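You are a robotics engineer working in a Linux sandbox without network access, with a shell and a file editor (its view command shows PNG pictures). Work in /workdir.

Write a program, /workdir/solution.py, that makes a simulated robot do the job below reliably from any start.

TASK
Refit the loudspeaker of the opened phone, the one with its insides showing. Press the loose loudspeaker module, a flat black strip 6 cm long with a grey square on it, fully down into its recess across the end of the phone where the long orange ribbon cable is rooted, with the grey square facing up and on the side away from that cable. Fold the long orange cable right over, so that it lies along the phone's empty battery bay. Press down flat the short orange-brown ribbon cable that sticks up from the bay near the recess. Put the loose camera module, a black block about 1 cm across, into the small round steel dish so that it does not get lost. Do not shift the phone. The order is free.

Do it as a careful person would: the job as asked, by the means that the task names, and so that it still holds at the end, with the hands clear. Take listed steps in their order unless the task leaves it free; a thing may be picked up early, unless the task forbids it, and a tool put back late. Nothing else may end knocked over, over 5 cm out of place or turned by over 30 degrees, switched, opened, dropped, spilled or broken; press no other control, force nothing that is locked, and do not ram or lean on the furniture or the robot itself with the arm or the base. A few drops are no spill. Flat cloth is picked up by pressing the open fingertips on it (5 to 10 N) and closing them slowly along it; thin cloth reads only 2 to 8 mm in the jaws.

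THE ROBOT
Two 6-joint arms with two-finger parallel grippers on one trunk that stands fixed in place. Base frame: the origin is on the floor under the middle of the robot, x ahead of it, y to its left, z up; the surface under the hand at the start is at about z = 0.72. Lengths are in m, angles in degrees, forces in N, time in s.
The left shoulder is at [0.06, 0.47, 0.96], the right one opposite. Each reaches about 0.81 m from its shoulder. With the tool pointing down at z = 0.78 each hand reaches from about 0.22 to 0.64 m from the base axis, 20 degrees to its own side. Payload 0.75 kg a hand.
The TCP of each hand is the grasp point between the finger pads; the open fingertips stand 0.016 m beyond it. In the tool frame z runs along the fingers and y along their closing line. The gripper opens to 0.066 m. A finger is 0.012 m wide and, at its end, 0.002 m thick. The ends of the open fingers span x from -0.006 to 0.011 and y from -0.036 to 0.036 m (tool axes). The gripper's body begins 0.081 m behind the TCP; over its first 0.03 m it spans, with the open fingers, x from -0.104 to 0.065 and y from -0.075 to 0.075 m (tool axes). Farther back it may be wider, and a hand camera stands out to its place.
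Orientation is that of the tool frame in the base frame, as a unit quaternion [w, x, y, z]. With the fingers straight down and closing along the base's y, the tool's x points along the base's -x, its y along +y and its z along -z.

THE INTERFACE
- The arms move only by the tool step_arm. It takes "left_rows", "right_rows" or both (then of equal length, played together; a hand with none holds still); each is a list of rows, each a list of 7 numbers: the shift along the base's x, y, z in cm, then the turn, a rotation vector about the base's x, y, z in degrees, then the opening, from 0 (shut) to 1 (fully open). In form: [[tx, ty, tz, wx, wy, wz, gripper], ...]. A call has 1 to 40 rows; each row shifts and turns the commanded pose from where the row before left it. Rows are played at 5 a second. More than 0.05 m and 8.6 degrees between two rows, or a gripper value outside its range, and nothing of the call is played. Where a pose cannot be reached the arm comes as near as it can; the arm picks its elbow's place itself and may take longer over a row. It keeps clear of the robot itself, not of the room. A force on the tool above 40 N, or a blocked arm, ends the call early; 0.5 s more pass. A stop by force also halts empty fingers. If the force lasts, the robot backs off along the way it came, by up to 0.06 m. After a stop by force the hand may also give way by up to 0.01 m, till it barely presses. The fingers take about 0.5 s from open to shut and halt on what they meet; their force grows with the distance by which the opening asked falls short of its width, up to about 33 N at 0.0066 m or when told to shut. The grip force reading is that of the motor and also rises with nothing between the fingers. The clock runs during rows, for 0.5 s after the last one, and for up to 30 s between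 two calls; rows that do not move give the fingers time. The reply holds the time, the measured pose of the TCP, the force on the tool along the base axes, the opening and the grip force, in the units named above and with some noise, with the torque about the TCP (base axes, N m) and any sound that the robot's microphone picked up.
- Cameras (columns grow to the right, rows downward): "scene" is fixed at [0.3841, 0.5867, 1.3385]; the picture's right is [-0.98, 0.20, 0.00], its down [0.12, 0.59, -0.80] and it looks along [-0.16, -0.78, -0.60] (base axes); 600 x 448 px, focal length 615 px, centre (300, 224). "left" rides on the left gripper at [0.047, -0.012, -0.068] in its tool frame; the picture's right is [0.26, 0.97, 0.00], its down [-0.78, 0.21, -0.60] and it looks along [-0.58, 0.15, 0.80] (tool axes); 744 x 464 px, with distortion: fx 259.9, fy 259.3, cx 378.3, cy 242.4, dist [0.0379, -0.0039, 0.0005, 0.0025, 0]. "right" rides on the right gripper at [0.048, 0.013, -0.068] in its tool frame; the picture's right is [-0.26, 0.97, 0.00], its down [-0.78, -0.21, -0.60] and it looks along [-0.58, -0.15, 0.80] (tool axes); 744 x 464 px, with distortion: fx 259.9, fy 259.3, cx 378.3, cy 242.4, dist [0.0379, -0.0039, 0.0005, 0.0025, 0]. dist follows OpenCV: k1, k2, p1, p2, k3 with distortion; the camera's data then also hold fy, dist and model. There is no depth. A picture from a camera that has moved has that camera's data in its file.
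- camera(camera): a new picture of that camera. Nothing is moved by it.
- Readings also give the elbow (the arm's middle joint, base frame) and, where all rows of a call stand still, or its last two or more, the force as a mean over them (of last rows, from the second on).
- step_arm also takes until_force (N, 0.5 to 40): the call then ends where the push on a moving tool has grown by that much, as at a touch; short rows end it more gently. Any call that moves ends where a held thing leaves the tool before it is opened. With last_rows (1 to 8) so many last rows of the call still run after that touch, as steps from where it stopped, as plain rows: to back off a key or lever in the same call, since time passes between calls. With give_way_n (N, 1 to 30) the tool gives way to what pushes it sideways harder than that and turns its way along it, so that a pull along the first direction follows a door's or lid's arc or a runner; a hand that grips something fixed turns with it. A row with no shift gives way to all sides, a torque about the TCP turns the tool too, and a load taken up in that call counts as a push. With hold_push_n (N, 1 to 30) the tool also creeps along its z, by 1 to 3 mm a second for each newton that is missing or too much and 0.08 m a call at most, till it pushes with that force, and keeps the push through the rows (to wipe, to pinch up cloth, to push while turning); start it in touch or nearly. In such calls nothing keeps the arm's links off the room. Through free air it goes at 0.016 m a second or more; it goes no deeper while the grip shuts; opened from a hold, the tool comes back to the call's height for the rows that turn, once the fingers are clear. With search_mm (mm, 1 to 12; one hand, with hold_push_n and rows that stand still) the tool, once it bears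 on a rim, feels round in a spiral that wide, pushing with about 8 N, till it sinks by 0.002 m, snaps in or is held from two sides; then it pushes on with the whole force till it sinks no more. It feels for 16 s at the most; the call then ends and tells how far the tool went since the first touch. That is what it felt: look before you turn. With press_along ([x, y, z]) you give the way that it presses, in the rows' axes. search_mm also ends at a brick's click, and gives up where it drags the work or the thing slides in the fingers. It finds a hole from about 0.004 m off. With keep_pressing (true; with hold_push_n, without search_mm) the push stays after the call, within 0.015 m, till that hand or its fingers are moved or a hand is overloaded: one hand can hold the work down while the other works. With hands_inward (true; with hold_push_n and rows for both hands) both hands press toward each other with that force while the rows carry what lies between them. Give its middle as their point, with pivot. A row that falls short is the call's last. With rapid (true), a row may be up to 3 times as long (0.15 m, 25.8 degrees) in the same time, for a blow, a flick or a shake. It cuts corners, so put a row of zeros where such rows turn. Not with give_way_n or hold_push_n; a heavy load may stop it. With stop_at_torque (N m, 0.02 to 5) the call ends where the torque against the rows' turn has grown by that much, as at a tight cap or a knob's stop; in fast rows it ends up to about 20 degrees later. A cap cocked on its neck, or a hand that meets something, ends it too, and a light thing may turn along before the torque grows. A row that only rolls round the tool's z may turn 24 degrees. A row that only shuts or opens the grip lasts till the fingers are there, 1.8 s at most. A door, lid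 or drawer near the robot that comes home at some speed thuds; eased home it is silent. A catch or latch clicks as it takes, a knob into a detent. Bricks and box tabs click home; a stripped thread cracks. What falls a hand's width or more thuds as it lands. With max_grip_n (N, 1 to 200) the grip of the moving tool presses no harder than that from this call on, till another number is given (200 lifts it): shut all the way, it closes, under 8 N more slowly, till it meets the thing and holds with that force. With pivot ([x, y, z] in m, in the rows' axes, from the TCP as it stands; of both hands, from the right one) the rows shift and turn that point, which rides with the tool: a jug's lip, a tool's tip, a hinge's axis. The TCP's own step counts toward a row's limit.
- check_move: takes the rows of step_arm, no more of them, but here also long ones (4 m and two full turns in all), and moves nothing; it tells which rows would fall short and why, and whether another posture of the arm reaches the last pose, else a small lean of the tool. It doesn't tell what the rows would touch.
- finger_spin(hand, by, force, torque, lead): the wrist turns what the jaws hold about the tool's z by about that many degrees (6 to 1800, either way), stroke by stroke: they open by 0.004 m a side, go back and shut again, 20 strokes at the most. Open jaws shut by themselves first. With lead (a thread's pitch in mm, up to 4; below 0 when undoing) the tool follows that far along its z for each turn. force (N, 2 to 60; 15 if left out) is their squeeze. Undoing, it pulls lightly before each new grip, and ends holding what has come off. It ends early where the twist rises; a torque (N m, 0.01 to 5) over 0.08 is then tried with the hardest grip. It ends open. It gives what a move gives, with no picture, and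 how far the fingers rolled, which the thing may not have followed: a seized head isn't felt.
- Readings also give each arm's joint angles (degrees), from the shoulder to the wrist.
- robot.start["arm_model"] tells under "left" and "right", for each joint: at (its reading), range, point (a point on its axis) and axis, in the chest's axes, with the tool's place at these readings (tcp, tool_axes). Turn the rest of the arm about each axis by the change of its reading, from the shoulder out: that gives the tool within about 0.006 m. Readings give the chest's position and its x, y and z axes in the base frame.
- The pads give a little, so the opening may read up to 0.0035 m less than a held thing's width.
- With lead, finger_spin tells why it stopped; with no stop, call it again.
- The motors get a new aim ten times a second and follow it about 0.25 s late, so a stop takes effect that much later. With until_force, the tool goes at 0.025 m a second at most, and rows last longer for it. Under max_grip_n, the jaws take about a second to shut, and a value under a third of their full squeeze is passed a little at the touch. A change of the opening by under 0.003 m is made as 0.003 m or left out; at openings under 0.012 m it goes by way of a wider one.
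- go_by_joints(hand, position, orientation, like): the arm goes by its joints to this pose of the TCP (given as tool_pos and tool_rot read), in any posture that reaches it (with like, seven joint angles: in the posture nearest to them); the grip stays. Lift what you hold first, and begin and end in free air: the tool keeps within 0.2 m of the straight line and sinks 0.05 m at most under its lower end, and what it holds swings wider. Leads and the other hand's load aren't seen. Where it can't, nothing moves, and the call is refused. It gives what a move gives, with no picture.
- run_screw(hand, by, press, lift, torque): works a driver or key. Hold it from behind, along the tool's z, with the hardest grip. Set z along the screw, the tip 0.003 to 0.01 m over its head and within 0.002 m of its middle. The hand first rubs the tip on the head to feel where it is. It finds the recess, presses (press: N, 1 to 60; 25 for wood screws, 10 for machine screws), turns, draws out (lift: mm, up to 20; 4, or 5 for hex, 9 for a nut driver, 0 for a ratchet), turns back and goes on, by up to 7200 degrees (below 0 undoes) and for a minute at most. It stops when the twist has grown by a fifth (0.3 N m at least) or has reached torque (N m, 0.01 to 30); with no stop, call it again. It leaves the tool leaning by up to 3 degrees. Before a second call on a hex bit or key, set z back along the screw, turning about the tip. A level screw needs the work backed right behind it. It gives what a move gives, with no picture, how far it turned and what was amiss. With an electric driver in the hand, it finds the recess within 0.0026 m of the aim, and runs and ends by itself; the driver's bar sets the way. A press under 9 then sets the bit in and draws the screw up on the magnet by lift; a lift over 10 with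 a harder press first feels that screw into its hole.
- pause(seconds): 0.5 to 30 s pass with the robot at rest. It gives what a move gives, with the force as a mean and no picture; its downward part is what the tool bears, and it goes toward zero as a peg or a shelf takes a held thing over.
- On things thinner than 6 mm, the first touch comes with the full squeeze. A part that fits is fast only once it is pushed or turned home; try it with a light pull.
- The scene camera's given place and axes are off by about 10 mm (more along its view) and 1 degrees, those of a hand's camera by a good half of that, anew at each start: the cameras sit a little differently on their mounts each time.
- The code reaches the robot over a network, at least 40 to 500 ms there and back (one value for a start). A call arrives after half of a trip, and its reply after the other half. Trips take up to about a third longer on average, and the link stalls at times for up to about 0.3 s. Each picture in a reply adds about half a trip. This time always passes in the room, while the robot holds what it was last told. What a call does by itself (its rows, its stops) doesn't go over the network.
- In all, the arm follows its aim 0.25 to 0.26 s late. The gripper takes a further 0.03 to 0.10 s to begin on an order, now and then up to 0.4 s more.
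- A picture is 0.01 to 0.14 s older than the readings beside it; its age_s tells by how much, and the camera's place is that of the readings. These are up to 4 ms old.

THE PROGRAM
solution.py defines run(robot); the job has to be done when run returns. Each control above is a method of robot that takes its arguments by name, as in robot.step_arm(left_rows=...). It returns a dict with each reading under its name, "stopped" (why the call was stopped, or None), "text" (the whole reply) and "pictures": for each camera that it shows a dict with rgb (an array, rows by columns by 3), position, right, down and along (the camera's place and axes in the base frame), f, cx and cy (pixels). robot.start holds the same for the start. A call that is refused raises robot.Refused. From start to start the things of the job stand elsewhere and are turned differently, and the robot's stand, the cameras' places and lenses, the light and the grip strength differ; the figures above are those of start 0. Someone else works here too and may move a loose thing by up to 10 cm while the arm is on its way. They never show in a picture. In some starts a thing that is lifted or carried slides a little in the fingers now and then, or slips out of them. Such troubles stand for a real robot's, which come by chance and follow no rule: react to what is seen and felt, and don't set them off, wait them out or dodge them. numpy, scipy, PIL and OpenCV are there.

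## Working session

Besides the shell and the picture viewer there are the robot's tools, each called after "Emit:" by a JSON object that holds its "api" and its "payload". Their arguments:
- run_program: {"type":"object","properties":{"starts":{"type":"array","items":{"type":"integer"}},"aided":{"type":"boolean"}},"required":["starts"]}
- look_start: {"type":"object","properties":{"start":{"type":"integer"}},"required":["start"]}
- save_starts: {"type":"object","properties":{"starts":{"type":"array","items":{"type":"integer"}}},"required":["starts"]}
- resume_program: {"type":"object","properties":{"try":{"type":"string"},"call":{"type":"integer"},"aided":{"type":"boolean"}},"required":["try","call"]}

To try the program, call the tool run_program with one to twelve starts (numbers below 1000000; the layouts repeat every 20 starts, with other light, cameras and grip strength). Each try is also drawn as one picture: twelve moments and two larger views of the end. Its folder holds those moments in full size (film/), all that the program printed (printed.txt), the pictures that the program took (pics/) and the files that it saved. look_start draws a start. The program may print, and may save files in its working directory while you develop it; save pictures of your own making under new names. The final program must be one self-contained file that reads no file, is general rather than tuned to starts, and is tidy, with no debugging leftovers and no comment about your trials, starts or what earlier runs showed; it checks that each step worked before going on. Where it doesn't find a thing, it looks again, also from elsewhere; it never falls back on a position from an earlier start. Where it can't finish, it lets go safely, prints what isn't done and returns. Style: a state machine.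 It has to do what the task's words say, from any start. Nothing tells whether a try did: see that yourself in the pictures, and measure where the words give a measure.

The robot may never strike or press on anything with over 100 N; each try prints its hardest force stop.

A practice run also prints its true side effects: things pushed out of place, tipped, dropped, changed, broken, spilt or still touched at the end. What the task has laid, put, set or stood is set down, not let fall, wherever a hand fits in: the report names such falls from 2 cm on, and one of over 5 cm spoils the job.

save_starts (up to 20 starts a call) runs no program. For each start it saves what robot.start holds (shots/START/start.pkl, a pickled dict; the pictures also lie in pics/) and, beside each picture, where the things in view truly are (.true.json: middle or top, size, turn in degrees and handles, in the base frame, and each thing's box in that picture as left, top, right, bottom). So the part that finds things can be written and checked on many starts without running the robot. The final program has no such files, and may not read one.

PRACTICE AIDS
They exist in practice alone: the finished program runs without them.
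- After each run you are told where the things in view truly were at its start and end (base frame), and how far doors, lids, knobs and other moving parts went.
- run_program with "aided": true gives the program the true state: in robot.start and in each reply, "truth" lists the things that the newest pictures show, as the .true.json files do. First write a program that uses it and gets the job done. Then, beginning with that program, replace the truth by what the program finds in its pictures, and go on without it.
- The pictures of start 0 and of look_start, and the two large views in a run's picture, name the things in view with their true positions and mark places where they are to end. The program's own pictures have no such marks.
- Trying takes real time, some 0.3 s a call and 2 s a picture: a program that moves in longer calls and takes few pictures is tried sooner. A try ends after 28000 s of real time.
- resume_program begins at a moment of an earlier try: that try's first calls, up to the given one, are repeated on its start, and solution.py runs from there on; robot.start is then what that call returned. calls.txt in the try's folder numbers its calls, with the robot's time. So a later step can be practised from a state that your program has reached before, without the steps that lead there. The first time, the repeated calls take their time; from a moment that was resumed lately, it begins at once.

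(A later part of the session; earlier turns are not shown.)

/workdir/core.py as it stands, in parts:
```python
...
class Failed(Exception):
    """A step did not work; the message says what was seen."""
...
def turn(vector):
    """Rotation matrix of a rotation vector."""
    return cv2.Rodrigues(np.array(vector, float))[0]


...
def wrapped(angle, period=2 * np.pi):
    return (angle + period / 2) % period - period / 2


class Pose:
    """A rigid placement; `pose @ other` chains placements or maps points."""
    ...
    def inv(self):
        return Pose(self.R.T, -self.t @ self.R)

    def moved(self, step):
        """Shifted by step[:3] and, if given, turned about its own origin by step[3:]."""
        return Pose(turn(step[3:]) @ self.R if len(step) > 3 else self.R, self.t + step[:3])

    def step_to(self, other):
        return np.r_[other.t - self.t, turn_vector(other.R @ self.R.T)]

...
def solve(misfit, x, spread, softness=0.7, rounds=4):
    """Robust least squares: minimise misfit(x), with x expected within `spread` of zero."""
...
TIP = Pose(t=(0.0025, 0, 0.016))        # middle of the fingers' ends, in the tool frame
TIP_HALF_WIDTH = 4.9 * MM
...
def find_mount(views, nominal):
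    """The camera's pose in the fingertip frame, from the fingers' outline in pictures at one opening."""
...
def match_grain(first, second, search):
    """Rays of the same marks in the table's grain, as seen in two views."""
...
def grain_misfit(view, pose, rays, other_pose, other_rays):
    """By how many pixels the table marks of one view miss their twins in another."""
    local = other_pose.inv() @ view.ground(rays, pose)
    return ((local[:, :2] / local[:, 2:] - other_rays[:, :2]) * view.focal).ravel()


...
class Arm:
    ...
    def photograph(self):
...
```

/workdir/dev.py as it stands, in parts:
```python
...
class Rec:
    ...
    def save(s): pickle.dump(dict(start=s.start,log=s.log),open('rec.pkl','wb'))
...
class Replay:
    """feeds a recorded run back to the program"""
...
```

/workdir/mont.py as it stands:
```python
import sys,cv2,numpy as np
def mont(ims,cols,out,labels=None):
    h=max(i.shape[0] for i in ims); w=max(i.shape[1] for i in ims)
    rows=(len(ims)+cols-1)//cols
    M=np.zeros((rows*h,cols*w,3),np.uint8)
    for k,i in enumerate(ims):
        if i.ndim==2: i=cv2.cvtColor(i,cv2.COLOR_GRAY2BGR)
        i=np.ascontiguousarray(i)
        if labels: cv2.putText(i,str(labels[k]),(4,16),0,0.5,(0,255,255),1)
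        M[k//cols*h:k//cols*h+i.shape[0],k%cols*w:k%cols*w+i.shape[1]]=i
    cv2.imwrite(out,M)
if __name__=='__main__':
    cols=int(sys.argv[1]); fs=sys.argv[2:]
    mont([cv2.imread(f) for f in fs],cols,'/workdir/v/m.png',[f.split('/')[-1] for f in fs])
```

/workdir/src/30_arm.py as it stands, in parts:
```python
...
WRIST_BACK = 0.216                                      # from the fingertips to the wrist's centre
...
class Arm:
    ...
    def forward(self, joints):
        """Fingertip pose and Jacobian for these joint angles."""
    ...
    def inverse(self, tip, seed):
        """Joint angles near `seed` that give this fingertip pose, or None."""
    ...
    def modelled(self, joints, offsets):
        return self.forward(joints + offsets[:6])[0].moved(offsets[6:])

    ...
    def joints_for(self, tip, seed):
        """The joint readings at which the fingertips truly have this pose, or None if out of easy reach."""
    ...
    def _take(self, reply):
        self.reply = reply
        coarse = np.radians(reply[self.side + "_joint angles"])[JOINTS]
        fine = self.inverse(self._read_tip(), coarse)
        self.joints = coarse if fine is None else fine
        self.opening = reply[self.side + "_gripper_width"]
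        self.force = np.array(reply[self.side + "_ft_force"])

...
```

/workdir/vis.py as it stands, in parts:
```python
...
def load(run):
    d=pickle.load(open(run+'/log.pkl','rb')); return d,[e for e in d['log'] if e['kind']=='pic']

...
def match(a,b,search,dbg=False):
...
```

```bash
cd /workdir && cat src/30_arm.py dev.py build.py solution.py
```

```text
# ---------------------------------------------------------------- arms

JOINTS = [0, 1, 3, 4, 5, 6]                             # the readings that belong to real joints
WRIST_BACK = 0.216                                      # from the fingertips to the wrist's centre
STIFFNESS = np.array([100, 132, 227, 60, 60, 15])       # N m per radian
FRICTION = np.radians([0.15, 1.3, 0.35, 0.25, 0.35, 0.25])  # how far each joint trails its command
OFFSET_SPREAD = np.r_[np.radians([0.3, 0.5, 0.5, 4, 4, 6]), 1 * MM, 1 * MM, 5 * MM]


class Arm:
    """One arm, steered by the true pose of its fingertips in spite of friction and false readings."""

    def __init__(self, robot, side):
        self.robot, self.side = robot, side
        self.sign = 1 if side == "left" else -1
        model, chest = robot.start["arm_model"][side], np.array(robot.start["chest position"])
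        self.zero, self.limits = np.radians(model["at"])[JOINTS], np.radians(model["range"])[JOINTS]
        self.pivots, self.axes = np.array(model["point"])[JOINTS] + chest, unit(model["axis"])[JOINTS]
        self.shoulder = self.pivots[1]
        tool_axes = Rotation.from_matrix(np.array(model["tool_axes"]).T).as_matrix()
        self.tool = Pose(tool_axes, chest + model["tcp"])
        self.offsets, self.residual = np.zeros(9), np.zeros(6)
        self._take(robot.start)
        self.given_mount = self.mount = self._read_tip().inv() @ given_place(robot.start["pictures"][side])
        self.command, self.grip = self.joints.copy(), self.opening
        self.trail = np.stack([np.zeros(6), FRICTION], 1)
        self.trail_doubt = np.array([np.diag([np.radians(1.5), f / 4]) ** 2 for f in FRICTION])

    # -- kinematics

    def forward(self, joints):
        """Fingertip pose and Jacobian for these joint angles."""
        chain, axes, pivots = Pose(), [], []
        for axis, pivot, angle in zip(self.axes, self.pivots, joints - self.zero):
            axes.append(chain.R @ axis)
            pivots.append(chain @ pivot)
            R = turn(axis * angle)
            chain = chain @ Pose(R, pivot - R @ pivot)
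        tip = chain @ self.tool @ TIP
        return tip, np.vstack([np.cross(axes, tip.t - pivots).T, np.transpose(axes)])

    def inverse(self, tip, seed):
        """Joint angles near `seed` that give this fingertip pose, or None."""
        joints = np.array(seed)
        for _ in range(40):
            pose, J = self.forward(joints)
            error = pose.step_to(tip)
            if np.abs(error).max() < 1e-5:
                return joints
            step = np.linalg.solve(J.T @ J + 1e-6 * np.eye(6), J.T @ error)
            joints += step * min(1, 0.3 / np.abs(step).max())
        return None

    def modelled(self, joints, offsets):
        return self.forward(joints + offsets[:6])[0].moved(offsets[6:])

    @property
    def tip(self):
        """The true pose of the fingertips, as well as it is known."""
        return self.modelled(self.joints, self.offsets).moved(self.residual)

    def joints_for(self, tip, seed):
        """The joint readings at which the fingertips truly have this pose, or None if out of easy reach."""
        goal = tip.moved(-self.residual).moved(-self.offsets[6:])
        joints = self.inverse(goal, seed + self.offsets[:6])
        if joints is None:
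            return None
        joints = joints - self.offsets[:6]
        spare = np.minimum(joints - self.limits[:, 0], self.limits[:, 1] - joints)
        return joints if (spare > np.radians([4, 3, 12, 4, 4, 4])).all() else None

    # -- readings

    def _read_tip(self):
        w, x, y, z = self.reply[self.side + "_tool_rot"]
        return Pose(Rotation.from_quat([x, y, z, w]).as_matrix(), self.reply[self.side + "_tool_pos"]) @ TIP

    def _take(self, reply):
        self.reply = reply
        coarse = np.radians(reply[self.side + "_joint angles"])[JOINTS]
        fine = self.inverse(self._read_tip(), coarse)
        self.joints = coarse if fine is None else fine
        self.opening = reply[self.side + "_gripper_width"]
        self.force = np.array(reply[self.side + "_ft_force"])

    def photograph(self):
        picture = self.robot.camera(camera=self.side)["pictures"][self.side]
        joints = self.inverse(given_place(picture) @ self.given_mount.inv(), self.joints)
        if joints is not None:
            self.joints = joints
        view = View(picture, self, self.joints)
        view.pose = self.tip @ self.mount
        return view

    # -- motion

    def _play(self, commands, **options):
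        """Send the motors through these joint commands, one row each or more where the step is long."""
        rows, before = [], self.forward(self.command)[0] @ TIP.inv()
        for command in commands:
            after = self.forward(command)[0] @ TIP.inv()
            step = before.step_to(after)
            parts = int(max(np.linalg.norm(step[:3]) / 0.048, np.linalg.norm(step[3:]) / 0.145)) + 1
            row = [*(step[:3] * 100 / parts), *np.degrees(step[3:] / parts), np.clip(self.grip / FULL_OPENING, 0, 1)]
            rows += [[float(value) for value in row]] * parts
            before = after
        self.command = commands[-1]
        for first in range(0, len(rows), 40):
            self._take(self.robot.step_arm(**{self.side + "_rows": rows[first:first + 40]}, **options))
            if self.reply["stopped"]:
                self.command = self.joints - self.trail[:, 0]
                raise Failed(f"the {self.side} arm was stopped: {self.reply['stopped']}")

    def _learn_trail(self, goal, way, travel):
        """Update each joint's sag and friction from how far it missed its goal."""
        for k in np.flatnonzero(np.abs(way) > 0.5):
            row, doubt = np.array([1, -way[k]]), self.trail_doubt[k]
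            doubt += np.diag([np.radians(0.03) + 0.02 * travel, FRICTION[k] * (0.02 + 0.2 * min(travel, 1))]) ** 2
            gain = doubt @ row / (row @ doubt @ row + np.radians(0.12) ** 2)
            self.trail[k] += gain * (self.joints[k] - goal[k])
            self.trail[k, 1] = np.clip(self.trail[k, 1], 0.3 * FRICTION[k], 2 * FRICTION[k])
            doubt -= np.outer(gain, row @ doubt)

    def follow(self, tips, pace=0.02, free=True):
        """Move the fingertips straight through these poses, `pace` a row, pushing each joint through its friction."""
        goals, pose = [self.joints], self.tip
        for tip in tips:
            step = pose.step_to(tip)
            count = int(max(np.linalg.norm(step[:3]) / pace, np.linalg.norm(step[3:]) / min(6 * pace, 0.12))) + 1
            for k in range(1, count + 1):
                goals.append(self.joints_for(pose.moved(step * k / count), goals[-1]))
                if goals[-1] is None:
                    raise Failed(f"the {self.side} arm cannot reach {tip.t.round(3)}")
            pose = tip
        sag, friction = self.trail.T
        way, anchor, commands = np.zeros(6), goals[0], []
        for goal in goals[1:]:
            moving = np.abs(goal - anchor) > np.radians(0.025)
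            way, anchor = np.where(moving, np.sign(goal - anchor), way), np.where(moving, goal, anchor)
            commands.append(goal - sag + way * friction)
        eased = goals[-1] - sag + way * friction * (1, 0.3, 0.7, 1, 1, 1)
        self._play(commands + [commands[-1]] * 2 + [eased])
        if free:
            self._learn_trail(goals[-1], way, np.linalg.norm((goals[-1] - goals[0])[:5]))

    def go(self, tip, pace=0.02, within=1 * MM, tries=4):
        """Move to this pose and correct until the fingertips rest within that distance of it."""
        for _ in range(tries):
            self.follow([tip], pace)
            error = self.tip.step_to(tip)
            if np.linalg.norm(error[:3]) < within and np.linalg.norm(error[3:]) < max(0.008, 8 * within):
                break

    def set_opening(self, width, **options):
        self.grip = width
        self._play([self.command] * 3, **options)

"""dev only: logging proxy"""
import pickle,sys,traceback,numpy as np
np.set_printoptions(suppress=True,linewidth=200)
class Rec:
    def __init__(s,robot): s._r=robot; s.start=robot.start; s.Refused=robot.Refused; s.log=[]
    def __getattr__(s,name):
        f=getattr(s._r,name)
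        def call(**kw):
            r=f(**kw); s.log.append((name,kw,r))
            extra=[l for l in r['text'].split('\n') if not l.startswith(('time_s','left_','right_','chest','taken')) and 'joints allow' not in l]
            if extra or r.get('stopped'): print('   [call %d %s]'%(len(s.log),name),r.get('stopped'),extra)
            return r
        return call
    def save(s): pickle.dump(dict(start=s.start,log=s.log),open('rec.pkl','wb'))
class Refused(Exception): pass
class End(BaseException): pass
class Replay:
    """feeds a recorded run back to the program"""
    Refused=Refused
    def __init__(s,run): d=pickle.load(open(run+'/rec.pkl','rb')); s.start=d['start']; s.rec=d['log']; s.n=0
    def __getattr__(s,name):
        if name.startswith('__'): raise AttributeError(name)
        def call(**kw):
            if s.n>=len(s.rec) or s.rec[s.n][0]!=name: raise End(f'replay ends at {s.n}')
            s.n+=1; return s.rec[s.n-1][2]
        return call
import glob
s='\n'.join(open(f).read().rstrip('\n')+'\n' for f in sorted(glob.glob('/workdir/src/*.py')))
open('/workdir/core.py','w').write(s)
import sys; sys.path.insert(0,'/workdir')
from core import *
from dev import *
def hand(lean,heading=0.0,flip=True):
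    return turn(Z*heading)@turn(-Y*np.radians(lean))@(np.diag([1.,-1,-1]) if flip else np.diag([-1.,1,-1]))
def run(robot):
    R=Rec(robot)
    try: body(R)
    finally: R.save()
def body(robot):
    L=Arm(robot,'left'); A=Arm(robot,'right')
    def rep(a,tip,tag): 
        e=-a.tip.step_to(tip); print(tag,a.side,tip.t.round(3),'err',(e[:3]*1000).round(1),np.degrees(e[3:]).round(2),'sag',np.degrees(a.trail[:,0]).round(2),'fr',np.degrees(a.trail[:,1]).round(2))
    for a in (L,A):
        tip=Pose(hand(20),(0.36,0.3*a.sign,0.93)); tool=tip@TIP.inv()
        seed=np.radians([35,10,100,-10,60,-130]); q=a.inverse(tip,seed); print(np.degrees(q))
        x,y,z,w=Rotation.from_matrix(tool.R).as_quat()
        a._take(robot.go_by_joints(hand=a.side,position=tool.t.tolist(),orientation=[w,x,y,z],like=np.degrees(np.insert(q,2,0)).tolist()))
        a.command=q; print(a.reply['time_s'],np.degrees(a.joints-q).round(2)); rep(a,tip,'gbj')
    rng=np.random.default_rng(0)
    for p,lean in [((0.40,-0.1,0.88),25),((0.5,-0.1,0.85),30),((0.36,-0.03,0.85),10),((0.35,-0.12,0.80),0),((0.35,-0.12,0.77),0),((0.35,-0.12,0.76),0),((0.35,-0.12,0.79),0),((0.33,-0.14,0.79),20),((0.48,-0.14,0.79),20)]:
        tip=Pose(hand(lean),p)
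        for k in range(3): A.follow([tip]); rep(A,tip,k)
    for k in range(12):
        tip=Pose(hand(20),np.array((0.48,-0.14,0.79))+rng.normal(0,.0015,3)*[1,1,0.3])
        for k in range(3): A.follow([tip]); rep(A,tip,k)
    A.follow([Pose(hand(20),(0.4,-0.14,0.88))])
    for x in (0.29,0.34):
      for y in (-0.13,-0.03):
        for lean in (0,15,30):
            st=(A.forward(A.command)[0]@TIP.inv()).step_to(Pose(hand(lean),(x,y,0.725))@TIP.inv())
            r=robot.check_move(right_rows=[[*map(float,st[:3]*100),*map(float,np.degrees(st[3:])),1.0]]); print(x,y,lean,{k:v for k,v in r.items() if k not in('text','pictures')})
```

View /workdir/start0/pics/000_scene.png

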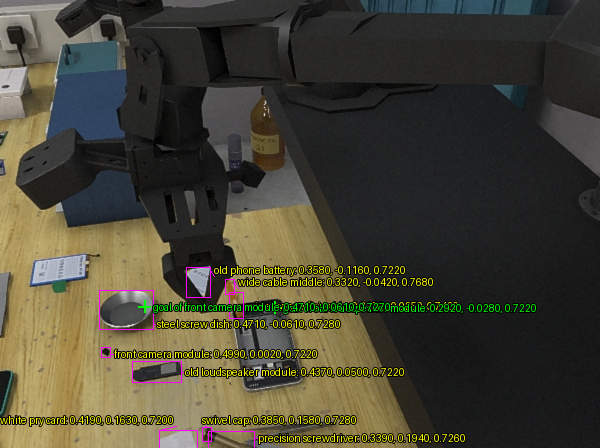

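```bash
cd /workdir && ls runs/* | head -80; cat shots/1/pics/*scene*.true.json | head -150 | tr -d '\n ' | head -c 5000
```

```text
runs/002_start1:
calls.txt
film
film.png
log.pkl
pics
printed.txt
solution.py

runs/003_start7:
calls.txt
film
film.png
log.pkl
pics
printed.txt
solution.py

runs/004_start2:
calls.txt
film
film.png
log.pkl
pics
printed.txt
solution.py

runs/005_start1:
calls.txt
film
film.png
log.pkl
pics
printed.txt
solution.py

runs/006_start6:
calls.txt
film
film.png
pics
printed.txt
rec.pkl
solution.py
{"time_s":0.0,"things":[{"name":"oldloudspeakermodule","centre":[0.487,0.05,0.722],"size":[0.021,0.059,0.003],"yaw":-90.0,"tilt":0,"foot_top_z":[0.72,0.723],"box":[274,367,319,401]},{"name":"phonespeakerseat","top":[0.342,-0.028,0.722],"size":[0.023,0.062],"yaw":-92.0},{"name":"wideorangeflatcable","centre":[0.375,-0.025,0.742],"moves":"turns","axis":[-0.99,-0.13,0.0],"pivot":[0.371,-0.017,0.727],"now":60.0,"shut_open":[0.0,180.0],"box":[294,290,311,315]},{"name":"shortbrownflatcable","centre":[0.321,-0.002,0.738],"moves":"turns","axis":[1.0,-0.03,0.0],"pivot":[0.345,-0.015,0.723],"now":52.0,"shut_open":[0.0,100.0]},{"name":"frontcameramodule","centre":[0.427,0.03,0.722],"size":[0.012,0.008,0.004],"yaw":-126.0,"tilt":0,"foot_top_z":[0.72,0.724],"box":[309,347,317,356]},{"name":"steelscrewdish","centre":[0.546,-0.02,0.728],"size":[0.072,0.07,0.016],"yaw":23.0,"tilt":0,"foot_top_z":[0.72,0.736],"box":[179,358,245,405]},{"name":"widecableplug","centre":[0.389,-0.062,0.791],"moves":"turns","axis":[-0.97,-0.2,0.14],"pivot":[0.385,-0.049,0.779],"now":-11.0,"shut_open":[-25.0,1.0],"box":[266,259,284,277]},{"name":"widecablemiddle","centre":[0.382,-0.042,0.768],"moves":"turns","axis":[-0.97,-0.2,0.14],"pivot":[0.378,-0.034,0.758],"now":-7.1,"shut_open":[-25.0,1.0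],"box":[282,273,297,293]},{"name":"oldphonebattery","centre":[0.408,-0.116,0.722],"size":[0.081,0.058,0.004],"yaw":-136.0,"tilt":0,"foot_top_z":[0.72,0.724],"box":[213,286,258,323]},{"name":"oldphonebatterypulltab","centre":[0.436,-0.144,0.722],"moves":"turns","axis":[-0.71,-0.7,0.0],"pivot":[0.427,-0.138,0.724],"now":-9.0,"shut_open":[-9.0,180.0],"box":[196,300,213,311]},{"name":"oldphonebatterylead","centre":[0.43,-0.065,0.723],"moves":"turns","axis":[0.7,-0.71,0.0],"pivot":[0.437,-0.088,0.723],"now":-0.1,"shut_open":[-10.0,170.0]},{"name":"finetweezerleaf","centre":[0.335,0.168,0.724],"moves":"turns","axis":[0.0,0.0,-1.0],"pivot":[0.295,0.174,0.724],"now":8.2,"shut_open":[0.0,8.0],"box":[423,336,474,378]},{"name":"finetweezers","centre":[0.343,0.175,0.724],"size":[0.108,0.008,0.001],"yaw":1.0,"tilt":90,"foot_top_z":[0.72,0.728],"box":[436,336,475,384]},{"name":"openedphone","centre":[0.346,0.033,0.724],"size":[0.151,0.074,0.007],"yaw":-92.0,"tilt":0,"foot_top_z":[0.72,0.727],"box":[292,289,416,357]},{"name":"newphonebatterylead","centre":[0.567,-0.201,0.723],"moves":"turns","axis":[0.0,1.0,0.0],"pivot":[0.578,-0.18,0.723],"now":-0.1,"shut_open":[-10.0,170.0],"box":[87,334,102,340]},{"name":"precisionscrewdriver","centre":[0.389,0.194,0.726],"size":[0.109,0.012,0.012],"yaw":-37.0,"tilt":1,"foot_top_z":[0.719,0.734],"box":[408,377,499,399]}]}
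```

```bash
cd /workdir && cat > lay.py <<'E'
import json,glob
def truth(s):
    T={}
    for f in sorted(glob.glob(f'/workdir/shots/{s}/pics/*.true.json')):
        for t in json.load(open(f))['things']: T.setdefault(t['name'],t)
    return T
if __name__=='__main__':
  names=set()
  for s in range(20):
    T=truth(s); names|=set(T)
    g=lambda n:(T[n]['centre'][:2],T[n].get('yaw')) if n in T else None
    print(s,'ph',g('opened phone'),'spk',g('old loudspeaker module'),'mod',g('front camera module'),'dish',g('steel screw dish')[0],'bat',g('old phone battery'))
  print(names)
E
python3 lay.py; python3 mont.py 2 shots/7/pics/000_right.png shots/7/pics/000_left.png shots/3/pics/000_right.png shots/3/pics/000_left.png
```

```text
0 ph None spk ([0.437, 0.05], -90.0) mod ([0.499, 0.002], -49.0) dish [0.471, -0.061] bat ([0.358, -0.116], -136.0)
1 ph ([0.346, 0.033], -92.0) spk ([0.487, 0.05], -90.0) mod ([0.427, 0.03], -126.0) dish [0.546, -0.02] bat ([0.408, -0.116], -136.0)
2 ph ([0.396, 0.083], -92.0) spk ([0.537, 0.1], -90.0) mod ([0.556, 0.136], 135.0) dish [0.544, -0.03] bat ([0.458, -0.066], -136.0)
3 ph None spk ([0.487, -0.05], -90.0) mod ([0.532, -0.003], -30.0) dish [0.523, -0.245] bat None
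4 ph None spk ([0.437, 0.15], -90.0) mod ([0.432, 0.029], -114.0) dish [0.505, 0.014] bat ([0.358, -0.016], -136.0)
5 ph None spk ([0.437, 0.05], -90.0) mod ([0.498, 0.033], -122.0) dish [0.518, -0.062] bat ([0.358, -0.116], -136.0)
6 ph None spk ([0.437, 0.05], -90.0) mod ([0.481, -0.086], -17.0) dish [0.532, 0.048] bat None
7 ph ([0.346, 0.033], -92.0) spk ([0.487, 0.05], -90.0) mod ([0.415, 0.019], 119.0) dish [0.524, -0.124] bat None
8 ph None spk ([0.437, 0.15], -90.0) mod ([0.37, 0.223], -48.0) dish [0.512, 0.058] bat ([0.358, -0.016], -136.0)
9 ph None spk ([0.487, 0.15], -90.0) mod ([0.505, 0.085], 143.0) dish [0.546, 0.026] bat None
10 ph None spk ([0.487, 0.0], -90.0) mod ([0.463, 0.077], -9.0) dish [0.527, -0.136] bat None
11 ph None spk ([0.487, 0.0], -90.0) mod ([0.473, 0.073], 47.0) dish [0.589, -0.099] bat ([0.408, -0.166], -136.0)
12 ph None spk ([0.437, 0.1], -90.0) mod ([0.405, 0.081], 10.0) dish [0.466, -0.075] bat ([0.358, -0.066], -136.0)
13 ph None spk ([0.437, 0.05], -90.0) mod ([0.471, -0.079], 130.0) dish [0.556, -0.092] bat None
14 ph None spk ([0.437, -0.05], -90.0) mod ([0.47, 0.001], 80.0) dish [0.54, -0.061] bat None
15 ph None spk ([0.487, 0.05], -90.0) mod ([0.544, 0.063], 142.0) dish [0.57, -0.016] bat None
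16 ph None spk ([0.437, 0.0], -90.0) mod ([0.45, -0.117], -178.0) dish [0.536, -0.136] bat None
17 ph None spk ([0.437, 0.05], -90.0) mod ([0.446, 0.028], 100.0) dish [0.472, -0.133] bat ([0.358, -0.116], -136.0)
18 ph None spk ([0.487, 0.1], -90.0) mod ([0.472, -0.075], 90.0) dish [0.568, -0.048] bat None
19 ph ([0.396, -0.067], -92.0) spk ([0.537, -0.05], -90.0) mod ([0.522, -0.015], -98.0) dish [0.549, -0.111] bat None
{'front camera module', 'small parts cabinet', 'short brown flat cable', 'phone speaker seat', 'wide cable plug', 'old phone battery lead', 'blue flux box', 'perforated tweezer leaf', 'fine tweezer leaf', 'fine tweezers', 'white pry card', 'solder paste box', 'wide orange flat cable', 'scrap drawer', 'perforated tweezers', 'opened phone', 'ports drawer', 'brackets drawer', 'sim eject pin', 'navy tin lid', 'old phone battery', 'steel screw dish', 'new phone battery lead', 'precision screwdriver', 'old phone battery pull tab', 'wide cable middle', 'navy tip cleaner tin', 'old loudspeaker module', 'swivel cap', 'ribbed pry tool', 'wipes box'}
```

View /workdir/v/m.png

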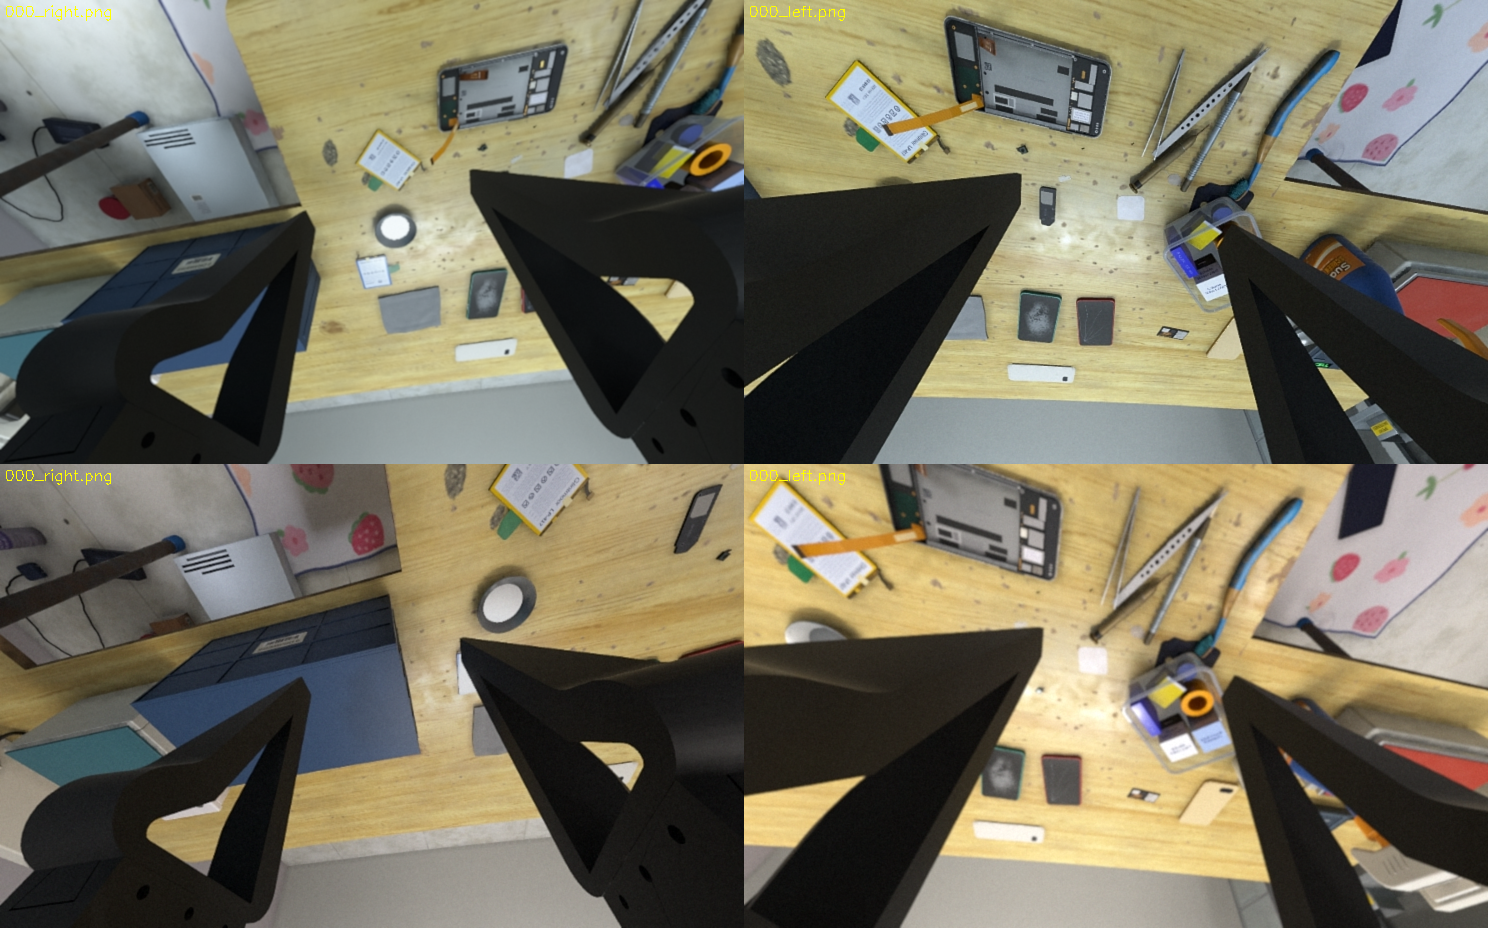

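View /workdir/runs/006_start6/film.png

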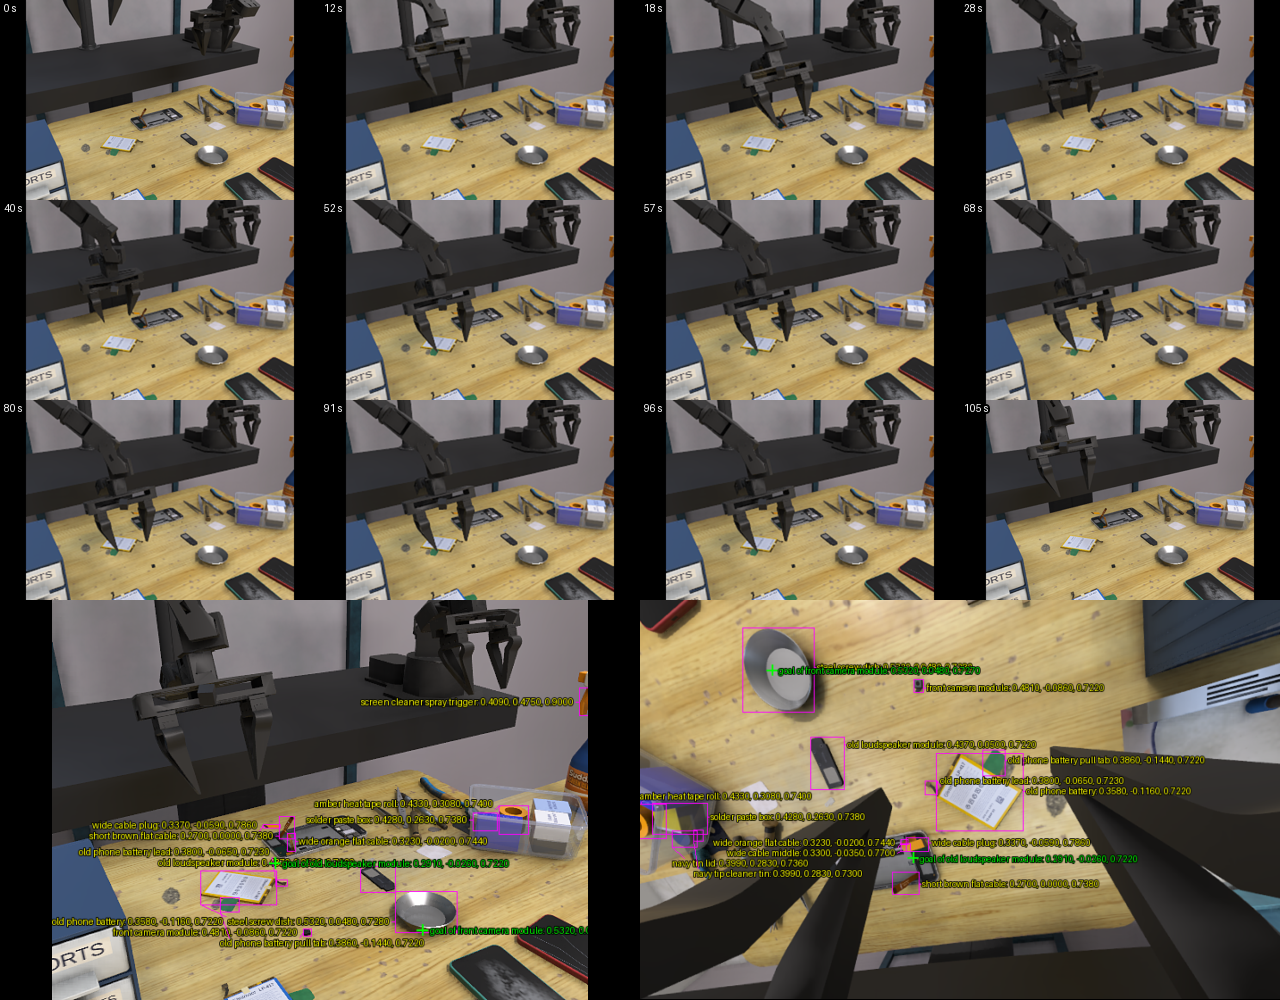

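```bash
cd /workdir && python3 - <<'E'
from lay import truth
for s in range(20):
    T=truth(s)
    for n in ('small parts cabinet','wipes box','blue flux box'):
        if n in T: print(s,n,T[n]['centre'],T[n].get('size'),T[n].get('yaw'),T[n].get('foot_top_z'), 'spk',T['old loudspeaker module']['centre'][:2])
E
python3 - <<'E'
import pickle,numpy as np
d=pickle.load(open('/workdir/runs/006_start6/rec.pkl','rb'))
print(d['start']['arm_model']['right']); print(d['log'][5][2]['text'])
E
```

```text
0 blue flux box [0.461, 0.244, 0.75] [0.015, 0.062, 0.05] -46.0 [0.724, 0.775] spk [0.437, 0.05]
4 wipes box [0.502, 0.405, 0.761] [0.042, 0.046, 0.026] -47.0 [0.748, 0.774] spk [0.437, 0.15]
4 blue flux box [0.461, 0.344, 0.75] [0.015, 0.062, 0.05] -46.0 [0.724, 0.775] spk [0.437, 0.15]
5 blue flux box [0.461, 0.244, 0.75] [0.015, 0.062, 0.05] -46.0 [0.724, 0.775] spk [0.437, 0.05]
6 blue flux box [0.461, 0.244, 0.75] [0.015, 0.062, 0.05] -46.0 [0.724, 0.775] spk [0.437, 0.05]
10 blue flux box [0.511, 0.194, 0.75] [0.015, 0.062, 0.05] -46.0 [0.724, 0.775] spk [0.487, 0.0]
12 blue flux box [0.461, 0.294, 0.75] [0.015, 0.062, 0.05] -46.0 [0.724, 0.775] spk [0.437, 0.1]
14 small parts cabinet [0.495, -0.52, 0.798] [0.264, 0.14, 0.156] 90.0 [0.72, 0.876] spk [0.437, -0.05]
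15 blue flux box [0.511, 0.244, 0.75] [0.015, 0.062, 0.05] -46.0 [0.724, 0.775] spk [0.487, 0.05]
16 small parts cabinet [0.495, -0.47, 0.798] [0.264, 0.14, 0.156] 90.0 [0.72, 0.876] spk [0.437, 0.0]
17 blue flux box [0.461, 0.244, 0.75] [0.015, 0.062, 0.05] -46.0 [0.724, 0.775] spk [0.437, 0.05]
18 blue flux box [0.511, 0.294, 0.75] [0.015, 0.062, 0.05] -46.0 [0.724, 0.775] spk [0.487, 0.1]
{'at': [51.26, 13.0, 0.0, 78.43, -0.08, 89.23, 51.15], 'range': [[-175.0, 175.0], [-104.0, 70.0], [0.0, 0.0], [2.0, 178.0], [-175.0, 175.0], [-105.0, 126.0], [-175.0, 175.0]], 'point': [[0.06, -0.47, -0.0481], [0.06, -0.47, 0.0], [0.06, -0.47, 0.0], [0.1385, -0.3721, 0.2789], [0.2637, -0.2162, 0.2739], [0.3262, -0.1382, 0.2714], [0.3256, -0.1392, 0.1667]], 'axis': [[0.0, 0.0, 1.0], [-0.78, 0.6258, 0.0], [0.0, 0.0, 0.0], [-0.78, 0.6258, 0.0], [0.6256, 0.7797, -0.0249], [-0.78, 0.6258, -0.0014], [-0.006, -0.0099, -0.9999]], 'slides': [False, False, False, False, False, False, False], 'tcp': [0.3251, -0.1401, 0.0717], 'tool_axes': [[-1.0, -0.0011, 0.0053], [-0.0012, 1.0, -0.0098], [-0.0053, -0.0099, -0.9999]]}
time_s: 14.8
left_tool_pos: [0.3501, 0.3012, 0.9348]
left_tool_rot: [-0.007, 0.987, 0.001, 0.163]
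left_ft_force: [6.4, -5.3, -2.5]
left_ft_torque: [0.04, 0.13, 0.13]
left_gripper_width: 0.0659
left_grip_force: 0.0
left_joint angles: [37.2, -7.6, 0.0, 125.7, -16.0, 48.4, -133.4]
left_elbow: [0.0748, 0.4579, 1.2649]
right_tool_pos: [0.4894, -0.0997, 0.8608]
right_tool_rot: [0.002, 0.966, 0.0, 0.258]
right_ft_force: [-3.1, -4.0, 1.3]
right_ft_torque: [-0.2, 0.19, -0.2]
right_gripper_width: 0.0659
right_grip_force: 0.1
right_joint angles: [48.4, 36.6, 0.0, 79.4, -30.6, 47.4, -114.0]
right_elbow: [0.2111, -0.3011, 1.1651]
right joints allow a turn about the tool's z of: [290.0, -60.0]
chest position: [-0.0, 0.0001, 0.9599]
chest axes: [[1.0, 0.0, 0.0], [0.0, 1.0, 0.0], [0.0, 0.0, 1.0]]
```

```bash
cd /workdir && python3 - <<'E'
import re
p='src/30_arm.py'; s=open(p).read()
a=s.index('    def joints_for'); b=s.index('    # -- readings')
s=s[:a]+'''    def joints_for(self, tip, seed=None):
        """The joint readings at which the fingertips truly have this pose, or None."""
        goal = tip.moved(-self.residual).moved(-self.offsets[6:])
        if seed is None:
            reach = tip.t - self.shoulder
            swing = np.arctan2(-self.sign * reach[1], reach[0])
            seed = np.array([swing, 0.4, 1.5, 0, 1.1, wrapped(swing + np.pi + self.sign * tip.yaw)])
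        joints = self.inverse(goal, seed + self.offsets[:6])
        return None if joints is None else wrapped(joints - self.offsets[:6])

    def reaches(self, tip):
        """The joint readings for this pose if it is within easy reach and clear of the robot's body, else None."""
        if np.linalg.norm(tip @ (-Z * WRIST_BACK) - self.shoulder) > 0.63:
            return None
        joints = self.joints_for(tip)
        if joints is None:
            return None
        spare = np.minimum(joints - self.limits[:, 0], self.limits[:, 1] - joints)
        corners = self.forward(joints)[0] @ HAND_CORNERS
        clear = (corners[:, 0] > BODY_FRONT) | (corners[:, 2] > BODY_TOP)
        return joints if (spare > SPARE).all() and clear.all() else None

'''+s[b:]
a=s.index('    def follow'); b=s.index('        sag, friction = self.trail.T')
s=s[:a]+'''    def _path(self, tips, pace):
        """Joint goals, one a row, that take the fingertips along straight lines through these poses."""
        goals, place = [self.joints], self.tip.t
        for tip in tips:
            first, last = goals[-1], self.joints_for(tip)
            if last is None:
                raise Failed(f"the {self.side} arm cannot reach {tip.t.round(3)}")
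            count = int(max(np.linalg.norm(tip.t - place) / pace, np.abs(last - first).max() / min(8 * pace, 0.13))) + 1
            for share in np.arange(1, count) / count:
                between = first + share * (last - first)
                pose = self.modelled(between, self.offsets).moved(self.residual)
                straight = self.joints_for(Pose(pose.R, place + share * (tip.t - place)), between)
                goals.append(between if straight is None else straight)
            goals.append(last)
            place = tip.t
        return goals

    def follow(self, tips, pace=0.02, free=True):
        """Move the fingertips through these poses, `pace` a row, pushing each joint through its friction."""
        goals = self._path(tips, pace)
'''+s[b:]
s=s.replace('''OFFSET_SPREAD =''','''SPARE = np.radians([4, 3, 20, 4, 4, 4])                 # kept from each joint's limits
BODY_FRONT, BODY_TOP = 0.195, 0.97                      # the platform that the arms stand on
HAND_CORNERS = np.array([(x, y, z) for x, y in ((-0.107, -0.03), (-0.107, 0.03), (0.075, -0.04), (0.075, 0.04), (0, -0.08), (0, 0.08))
                         for z in (-0.1, -0.17)])
OFFSET_SPREAD =''')
s=s.replace('''class Arm:''','''def stance(point, heading, lean):
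    """Fingertip pose with a level closing line and the lowest part of the fingers' ends at this point.

    At heading 0 the camera is on the far side of the hand; a positive lean swings the fingers its way.
    """
    R = turn(Z * heading) @ turn(-Y * lean) @ np.diag([1, -1, -1])
    ahead = TIP_HALF_WIDTH * np.clip(lean / 0.4, -0.8, 0.8)
    return Pose(R, np.add(point, turn(Z * heading) @ (ahead, 0, TIP_HALF_WIDTH * abs(np.sin(lean)))))


class Arm:''')
s+='''
    def park(self):
        """Go to a resting place off to the side, from free air; this also makes the motors' aim known again."""
        tip = stance((0.36, 0.32 * self.sign, 1.0), np.pi, 0)
        tool, self.command = tip @ TIP.inv(), self.inverse(tip, self.joints_for(tip))
        x, y, z, w = Rotation.from_matrix(tool.R).as_quat().tolist()
        self._take(self.robot.go_by_joints(hand=self.side, position=tool.t.tolist(), orientation=[w, x, y, z],
                                           like=np.degrees(np.insert(self.command, 2, 0)).tolist()))

    def calibrate(self, views):
        """Find the camera's mount, then the joint offsets under which all views agree on the table's grain."""
        self.mount = find_mount(views, self.given_mount)

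        def cameras(offsets):
            return {view: self.modelled(view.joints, offsets) @ self.mount for view in views}

        def misfit(offsets):
            poses = cameras(offsets)
            return np.concatenate([grain_misfit(a, poses[a], rays, poses[b], twins) for a, b, rays, twins in matches])

        for search in (0.035, 0.008, 0.003, None):
            for view, pose in cameras(self.offsets).items():
                view.pose = pose
            if search:
                matches = [(a, b, *match_grain(a, b, search)) for a, b in itertools.combinations(views, 2)]
                matches = [match for match in matches if len(match[2])]
                if len(matches) < 2:
                    raise Failed("too little of the table's grain was matched")
                self.offsets = solve(misfit, self.offsets, OFFSET_SPREAD, rounds=6)
        return np.median(np.abs(misfit(self.offsets))), [len(m[2]) for m in matches]
'''
open(p,'w').write(s)
E
python3 build.py && cat > t1.py <<'E'
from core import *
from dev import *
import pickle,time
R=Replay('runs/006_start6')
for side in ('left','right'):
    a=Arm(R,side)
    for h in (0,30,-30,90,-90,180,150,-150):
        t=time.time()
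        q=a.joints_for(stance((0.42,0.05,0.75),np.radians(h),0.2)); print(side,h,None if q is None else np.degrees(q).round(1), round(time.time()-t,3))
E
python3 t1.py
```

```text
left 0 [  52.9   49.2   70.6  -11.4   53.8 -120.9] 0.001
left 30 [ 53.8  53.4  62.2 -12.8  63.8 -90.6] 0.001
left -30 [  51.    46.8   75.5   -5.6   47.1 -155.6] 0.001
left 90 [ 52.1  64.2  40.3  -7.1  84.7 -36.7] 0.001
left -90 [ 46.3  48.3  72.4  10.2  51.4 130.5] 0.001
left 180 [46.2 62.6 43.4  8.4 82.  44.4] 0.002
left 150 [48.  67.3 34.1  3.5 89.6 17.6] 0.001
left -150 [45.1 57.  54.7 11.7 71.6 71. ] 0.001
right 0 None 0.009
right 30 [  57.1   67.3   34.1   -5.6   68.5 -151.4] 0.001
right -30 None 0.008
right 90 [ 53.   69.2  30.2   7.3  71.5 141.1] 0.002
right -90 None 0.008
right 180 None 0.008
right 150 None 0.007
right -150 None 0.008
```

```bash
cd /workdir && cat > solution.py <<'E'
import sys,time; sys.path.insert(0,'/workdir')
from core import *
from dev import *
rad=np.radians
def run(robot):
    R=Rec(robot)
    try: body(R)
    finally: R.save()
def body(robot):
    T={}
    def truth():
        for r in [robot.start]+[l[2] for l in robot.log]:
            for t in r.get('truth',[]) or []: T[t['name']]=t
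    arms=[Arm(robot,'left'),Arm(robot,'right')]
    for a in arms: a.park()
    tags=[]
    for a in arms:
        s=a.sign; views=[]
        for p,h,lean in [((0.38,0.10,0.91),-170,0),((0.40,0.10,0.89),-90,10),((0.42,0.10,0.89),10,25),((0.50,0.02,0.88),25,35),((0.38,-0.02,0.87),20,25),((0.38,0.08,0.86),-25,0)]:
            tip=stance(np.multiply(p,(1,s,1)),-s*rad(h),rad(lean))
            a.follow([tip],0.03); views.append(a.photograph()); tags.append((a.side,'survey'))
        t=time.process_time()
        try: print(a.side,a.calibrate(views),np.degrees(a.offsets[:6]).round(2),(a.offsets[6:]*1000).round(1),'mount',(a.given_mount.step_to(a.mount)*1000).round(1),round(time.process_time()-t,1))
        except Failed as e: print(a.side,'FAILED',e); a.park(); continue
        truth()
        for name,zs in (('old loudspeaker module',(0.78,0.745)),('front camera module',(0.78,0.745)),('steel screw dish',(0.78,)),('phone speaker seat',(0.83,))):
            if name not in T: print('no',name); continue
            c=np.array(T[name].get('centre') or T[name]['top'])
            if (c[1]>0.01)!=(s>0) and name!='phone speaker seat' and abs(c[1])>0.04: continue
            opts=[(abs(l-8)+(10 if l<0 else 0)+abs(wrapped(h,180))*0.5,h,l) for h in (0,180,-s*25) for l in range(-30,41,5)]
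            for _,h,l in sorted(opts):
                tips=[stance((c[0],c[1],z),rad(h),rad(l)) for z in (0.85,)+zs]
                if all(a.reaches(t) is not None for t in tips): break
            else: print('unreachable',name,a.side); continue
            a.follow([tips[0]],0.03)
            for t in tips[1:]:
                a.follow([t]); a.photograph(); tags.append((a.side,name))
            a.follow([tips[0]],0.03)
        a.follow([stance((0.36,0.12*s,0.92),a.tip.yaw,0.2)],0.03)
        a.follow([stance((0.36,0.3*s,1.0),np.pi,0)],0.04)
    pickle.dump(tags,open('tags.pkl','wb'))
E
```

```text
(no output)
```

Emit:
{"api": "run_program", "payload": {"starts": [1], "aided": true}}

```text
start 1: the program ran to its end; ended at 126 s after 66 calls; force stops 0; side effects: none; picture: runs/007_start1/film.png
truly, at the start (base frame, m): old loudspeaker module middle [0.487, 0.05, 0.722], turned -90.0 degrees; phone speaker seat top [0.342, -0.028, 0.722], turned -92.0 degrees; wide orange flat cable middle [0.375, -0.025, 0.742], turned to 60.0 degrees (shut 0.0, open 180.0); short brown flat cable middle [0.321, -0.002, 0.738], turned to 52.0 degrees (shut 0.0, open 100.0); front camera module middle [0.427, 0.03, 0.722], turned -126.0 degrees; steel screw dish middle [0.546, -0.02, 0.728], turned 23.0 degrees; wide cable plug middle [0.389, -0.062, 0.791], turned to -11.0 degrees (shut -25.0, open 1.0); wide cable middle middle [0.382, -0.042, 0.768], turned to -7.1 degrees (shut -25.0, open 1.0); old phone battery middle [0.408, -0.116, 0.722], turned -136.0 degrees; old phone battery pull tab middle [0.436, -0.144, 0.722], turned to -9.0 degrees (shut -9.0, open 180.0); old phone battery lead middle [0.43, -0.065, 0.723], turned to -0.1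 degrees (shut -10.0, open 170.0); fine tweezer leaf middle [0.335, 0.168, 0.724], turned to 8.2 degrees (shut 0.0, open 8.0); fine tweezers middle [0.343, 0.175, 0.724], turned 1.0 degrees; opened phone middle [0.346, 0.033, 0.724], turned -92.0 degrees; new phone battery lead middle [0.567, -0.201, 0.723], turned to -0.1 degrees (shut -10.0, open 170.0); precision screwdriver middle [0.389, 0.194, 0.726], turned -37.0 degrees
truly, at the end (base frame, m): old loudspeaker module middle [0.487, 0.05, 0.722], turned -90.0 degrees; phone speaker seat top [0.342, -0.028, 0.722], turned -92.0 degrees; wide orange flat cable middle [0.375, -0.025, 0.742], turned to 60.0 degrees (shut 0.0, open 180.0); short brown flat cable middle [0.321, -0.002, 0.738], turned to 52.0 degrees (shut 0.0, open 100.0); front camera module middle [0.427, 0.03, 0.722], turned -126.0 degrees; steel screw dish middle [0.481, -0.011, 0.728], turned 26.0 degrees; old blue toothbrush middle [0.347, 0.304, 0.727], turned -90.0 degrees; navy tin lid middle [0.449, 0.283, 0.736], turned -90.0 degrees; ribbed pry tool middle [0.351, 0.235, 0.724], turned 171.0 degrees; brackets drawer middle [0.549, -0.333, 0.788], slid to 0.0 (shut 0.0, open 0.105); solder paste box middle [0.478, 0.263, 0.738], turned -115.0 degrees; perforated tweezer leaf middle [0.341, 0.207, 0.726], turned to 1.7 degrees (shut 0.0, open 2.0); black pry card middle [0.439, 0.283, 0.72], turned -90.0 degrees; perforated tweezers middle [0.333, 0.212, 0.723], turned 147.0 degrees; blue flux box middle [0.511, 0.244, 0.75], turned -46.0 degrees; precision screwdriver middle [0.389, 0.194, 0.726], turned -37.0 degrees
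truly, parts that move: wide orange flat cable turns from 0 (shut) to 180 (open) degrees: 60 at the start, 60 to 60 on the way, 60 at the end; short brown flat cable turns from 0 (shut) to 100 (open) degrees: 52 at the start, 52 to 52 on the way, 52 at the end; wide cable plug turns from -25 (shut) to 1 (open) degrees: -11 at the start, -11 to -11 on the way, -11 at the end; wide cable middle turns from -25 (shut) to 1 (open) degrees: -7.1 at the start, -7.1 to -7.1 on the way, -7.1 at the end; old phone battery pull tab turns from -9 (shut) to 180 (open) degrees: -9 at the start, -9 to -9 on the way, -9 at the end; old phone battery lead turns from -10 (shut) to 170 (open) degrees: -0.1 at the start, -0.1 to -0.1 on the way, -0.1 at the end; fine tweezer leaf turns from 0 (shut) to 8 (open) degrees: 8.2 at the start, 8.2 to 8.2 on the way, 8.2 at the end; new phone battery lead turns from -10 (shut) to 170 (open) degrees: -0.1 at the start, -0.1 to -0.1 on the way, -0.1 at the end
left (np.float64(0.4663045976506558), [176, 112, 117, 69, 54, 174, 153, 162, 150, 173, 169, 169, 161, 163, 155]) [-0.    0.52  0.1  -3.18  1.29  0.12] [0.  0.  1.6] mount [ -4.4  -7.  -12.4   7.3   2.    7.5] 7.0
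right (np.float64(0.38190391319949846), [50, 132, 51, 19, 54, 129, 101, 54, 87, 175, 157, 171, 103, 149, 151]) [ 0.    1.09 -0.66 -4.16 -0.65  2.48] [-0.   0.   2.5] mount [-12.3  -2.8   6.7   4.7  -3.2   3.7] 6.2
```

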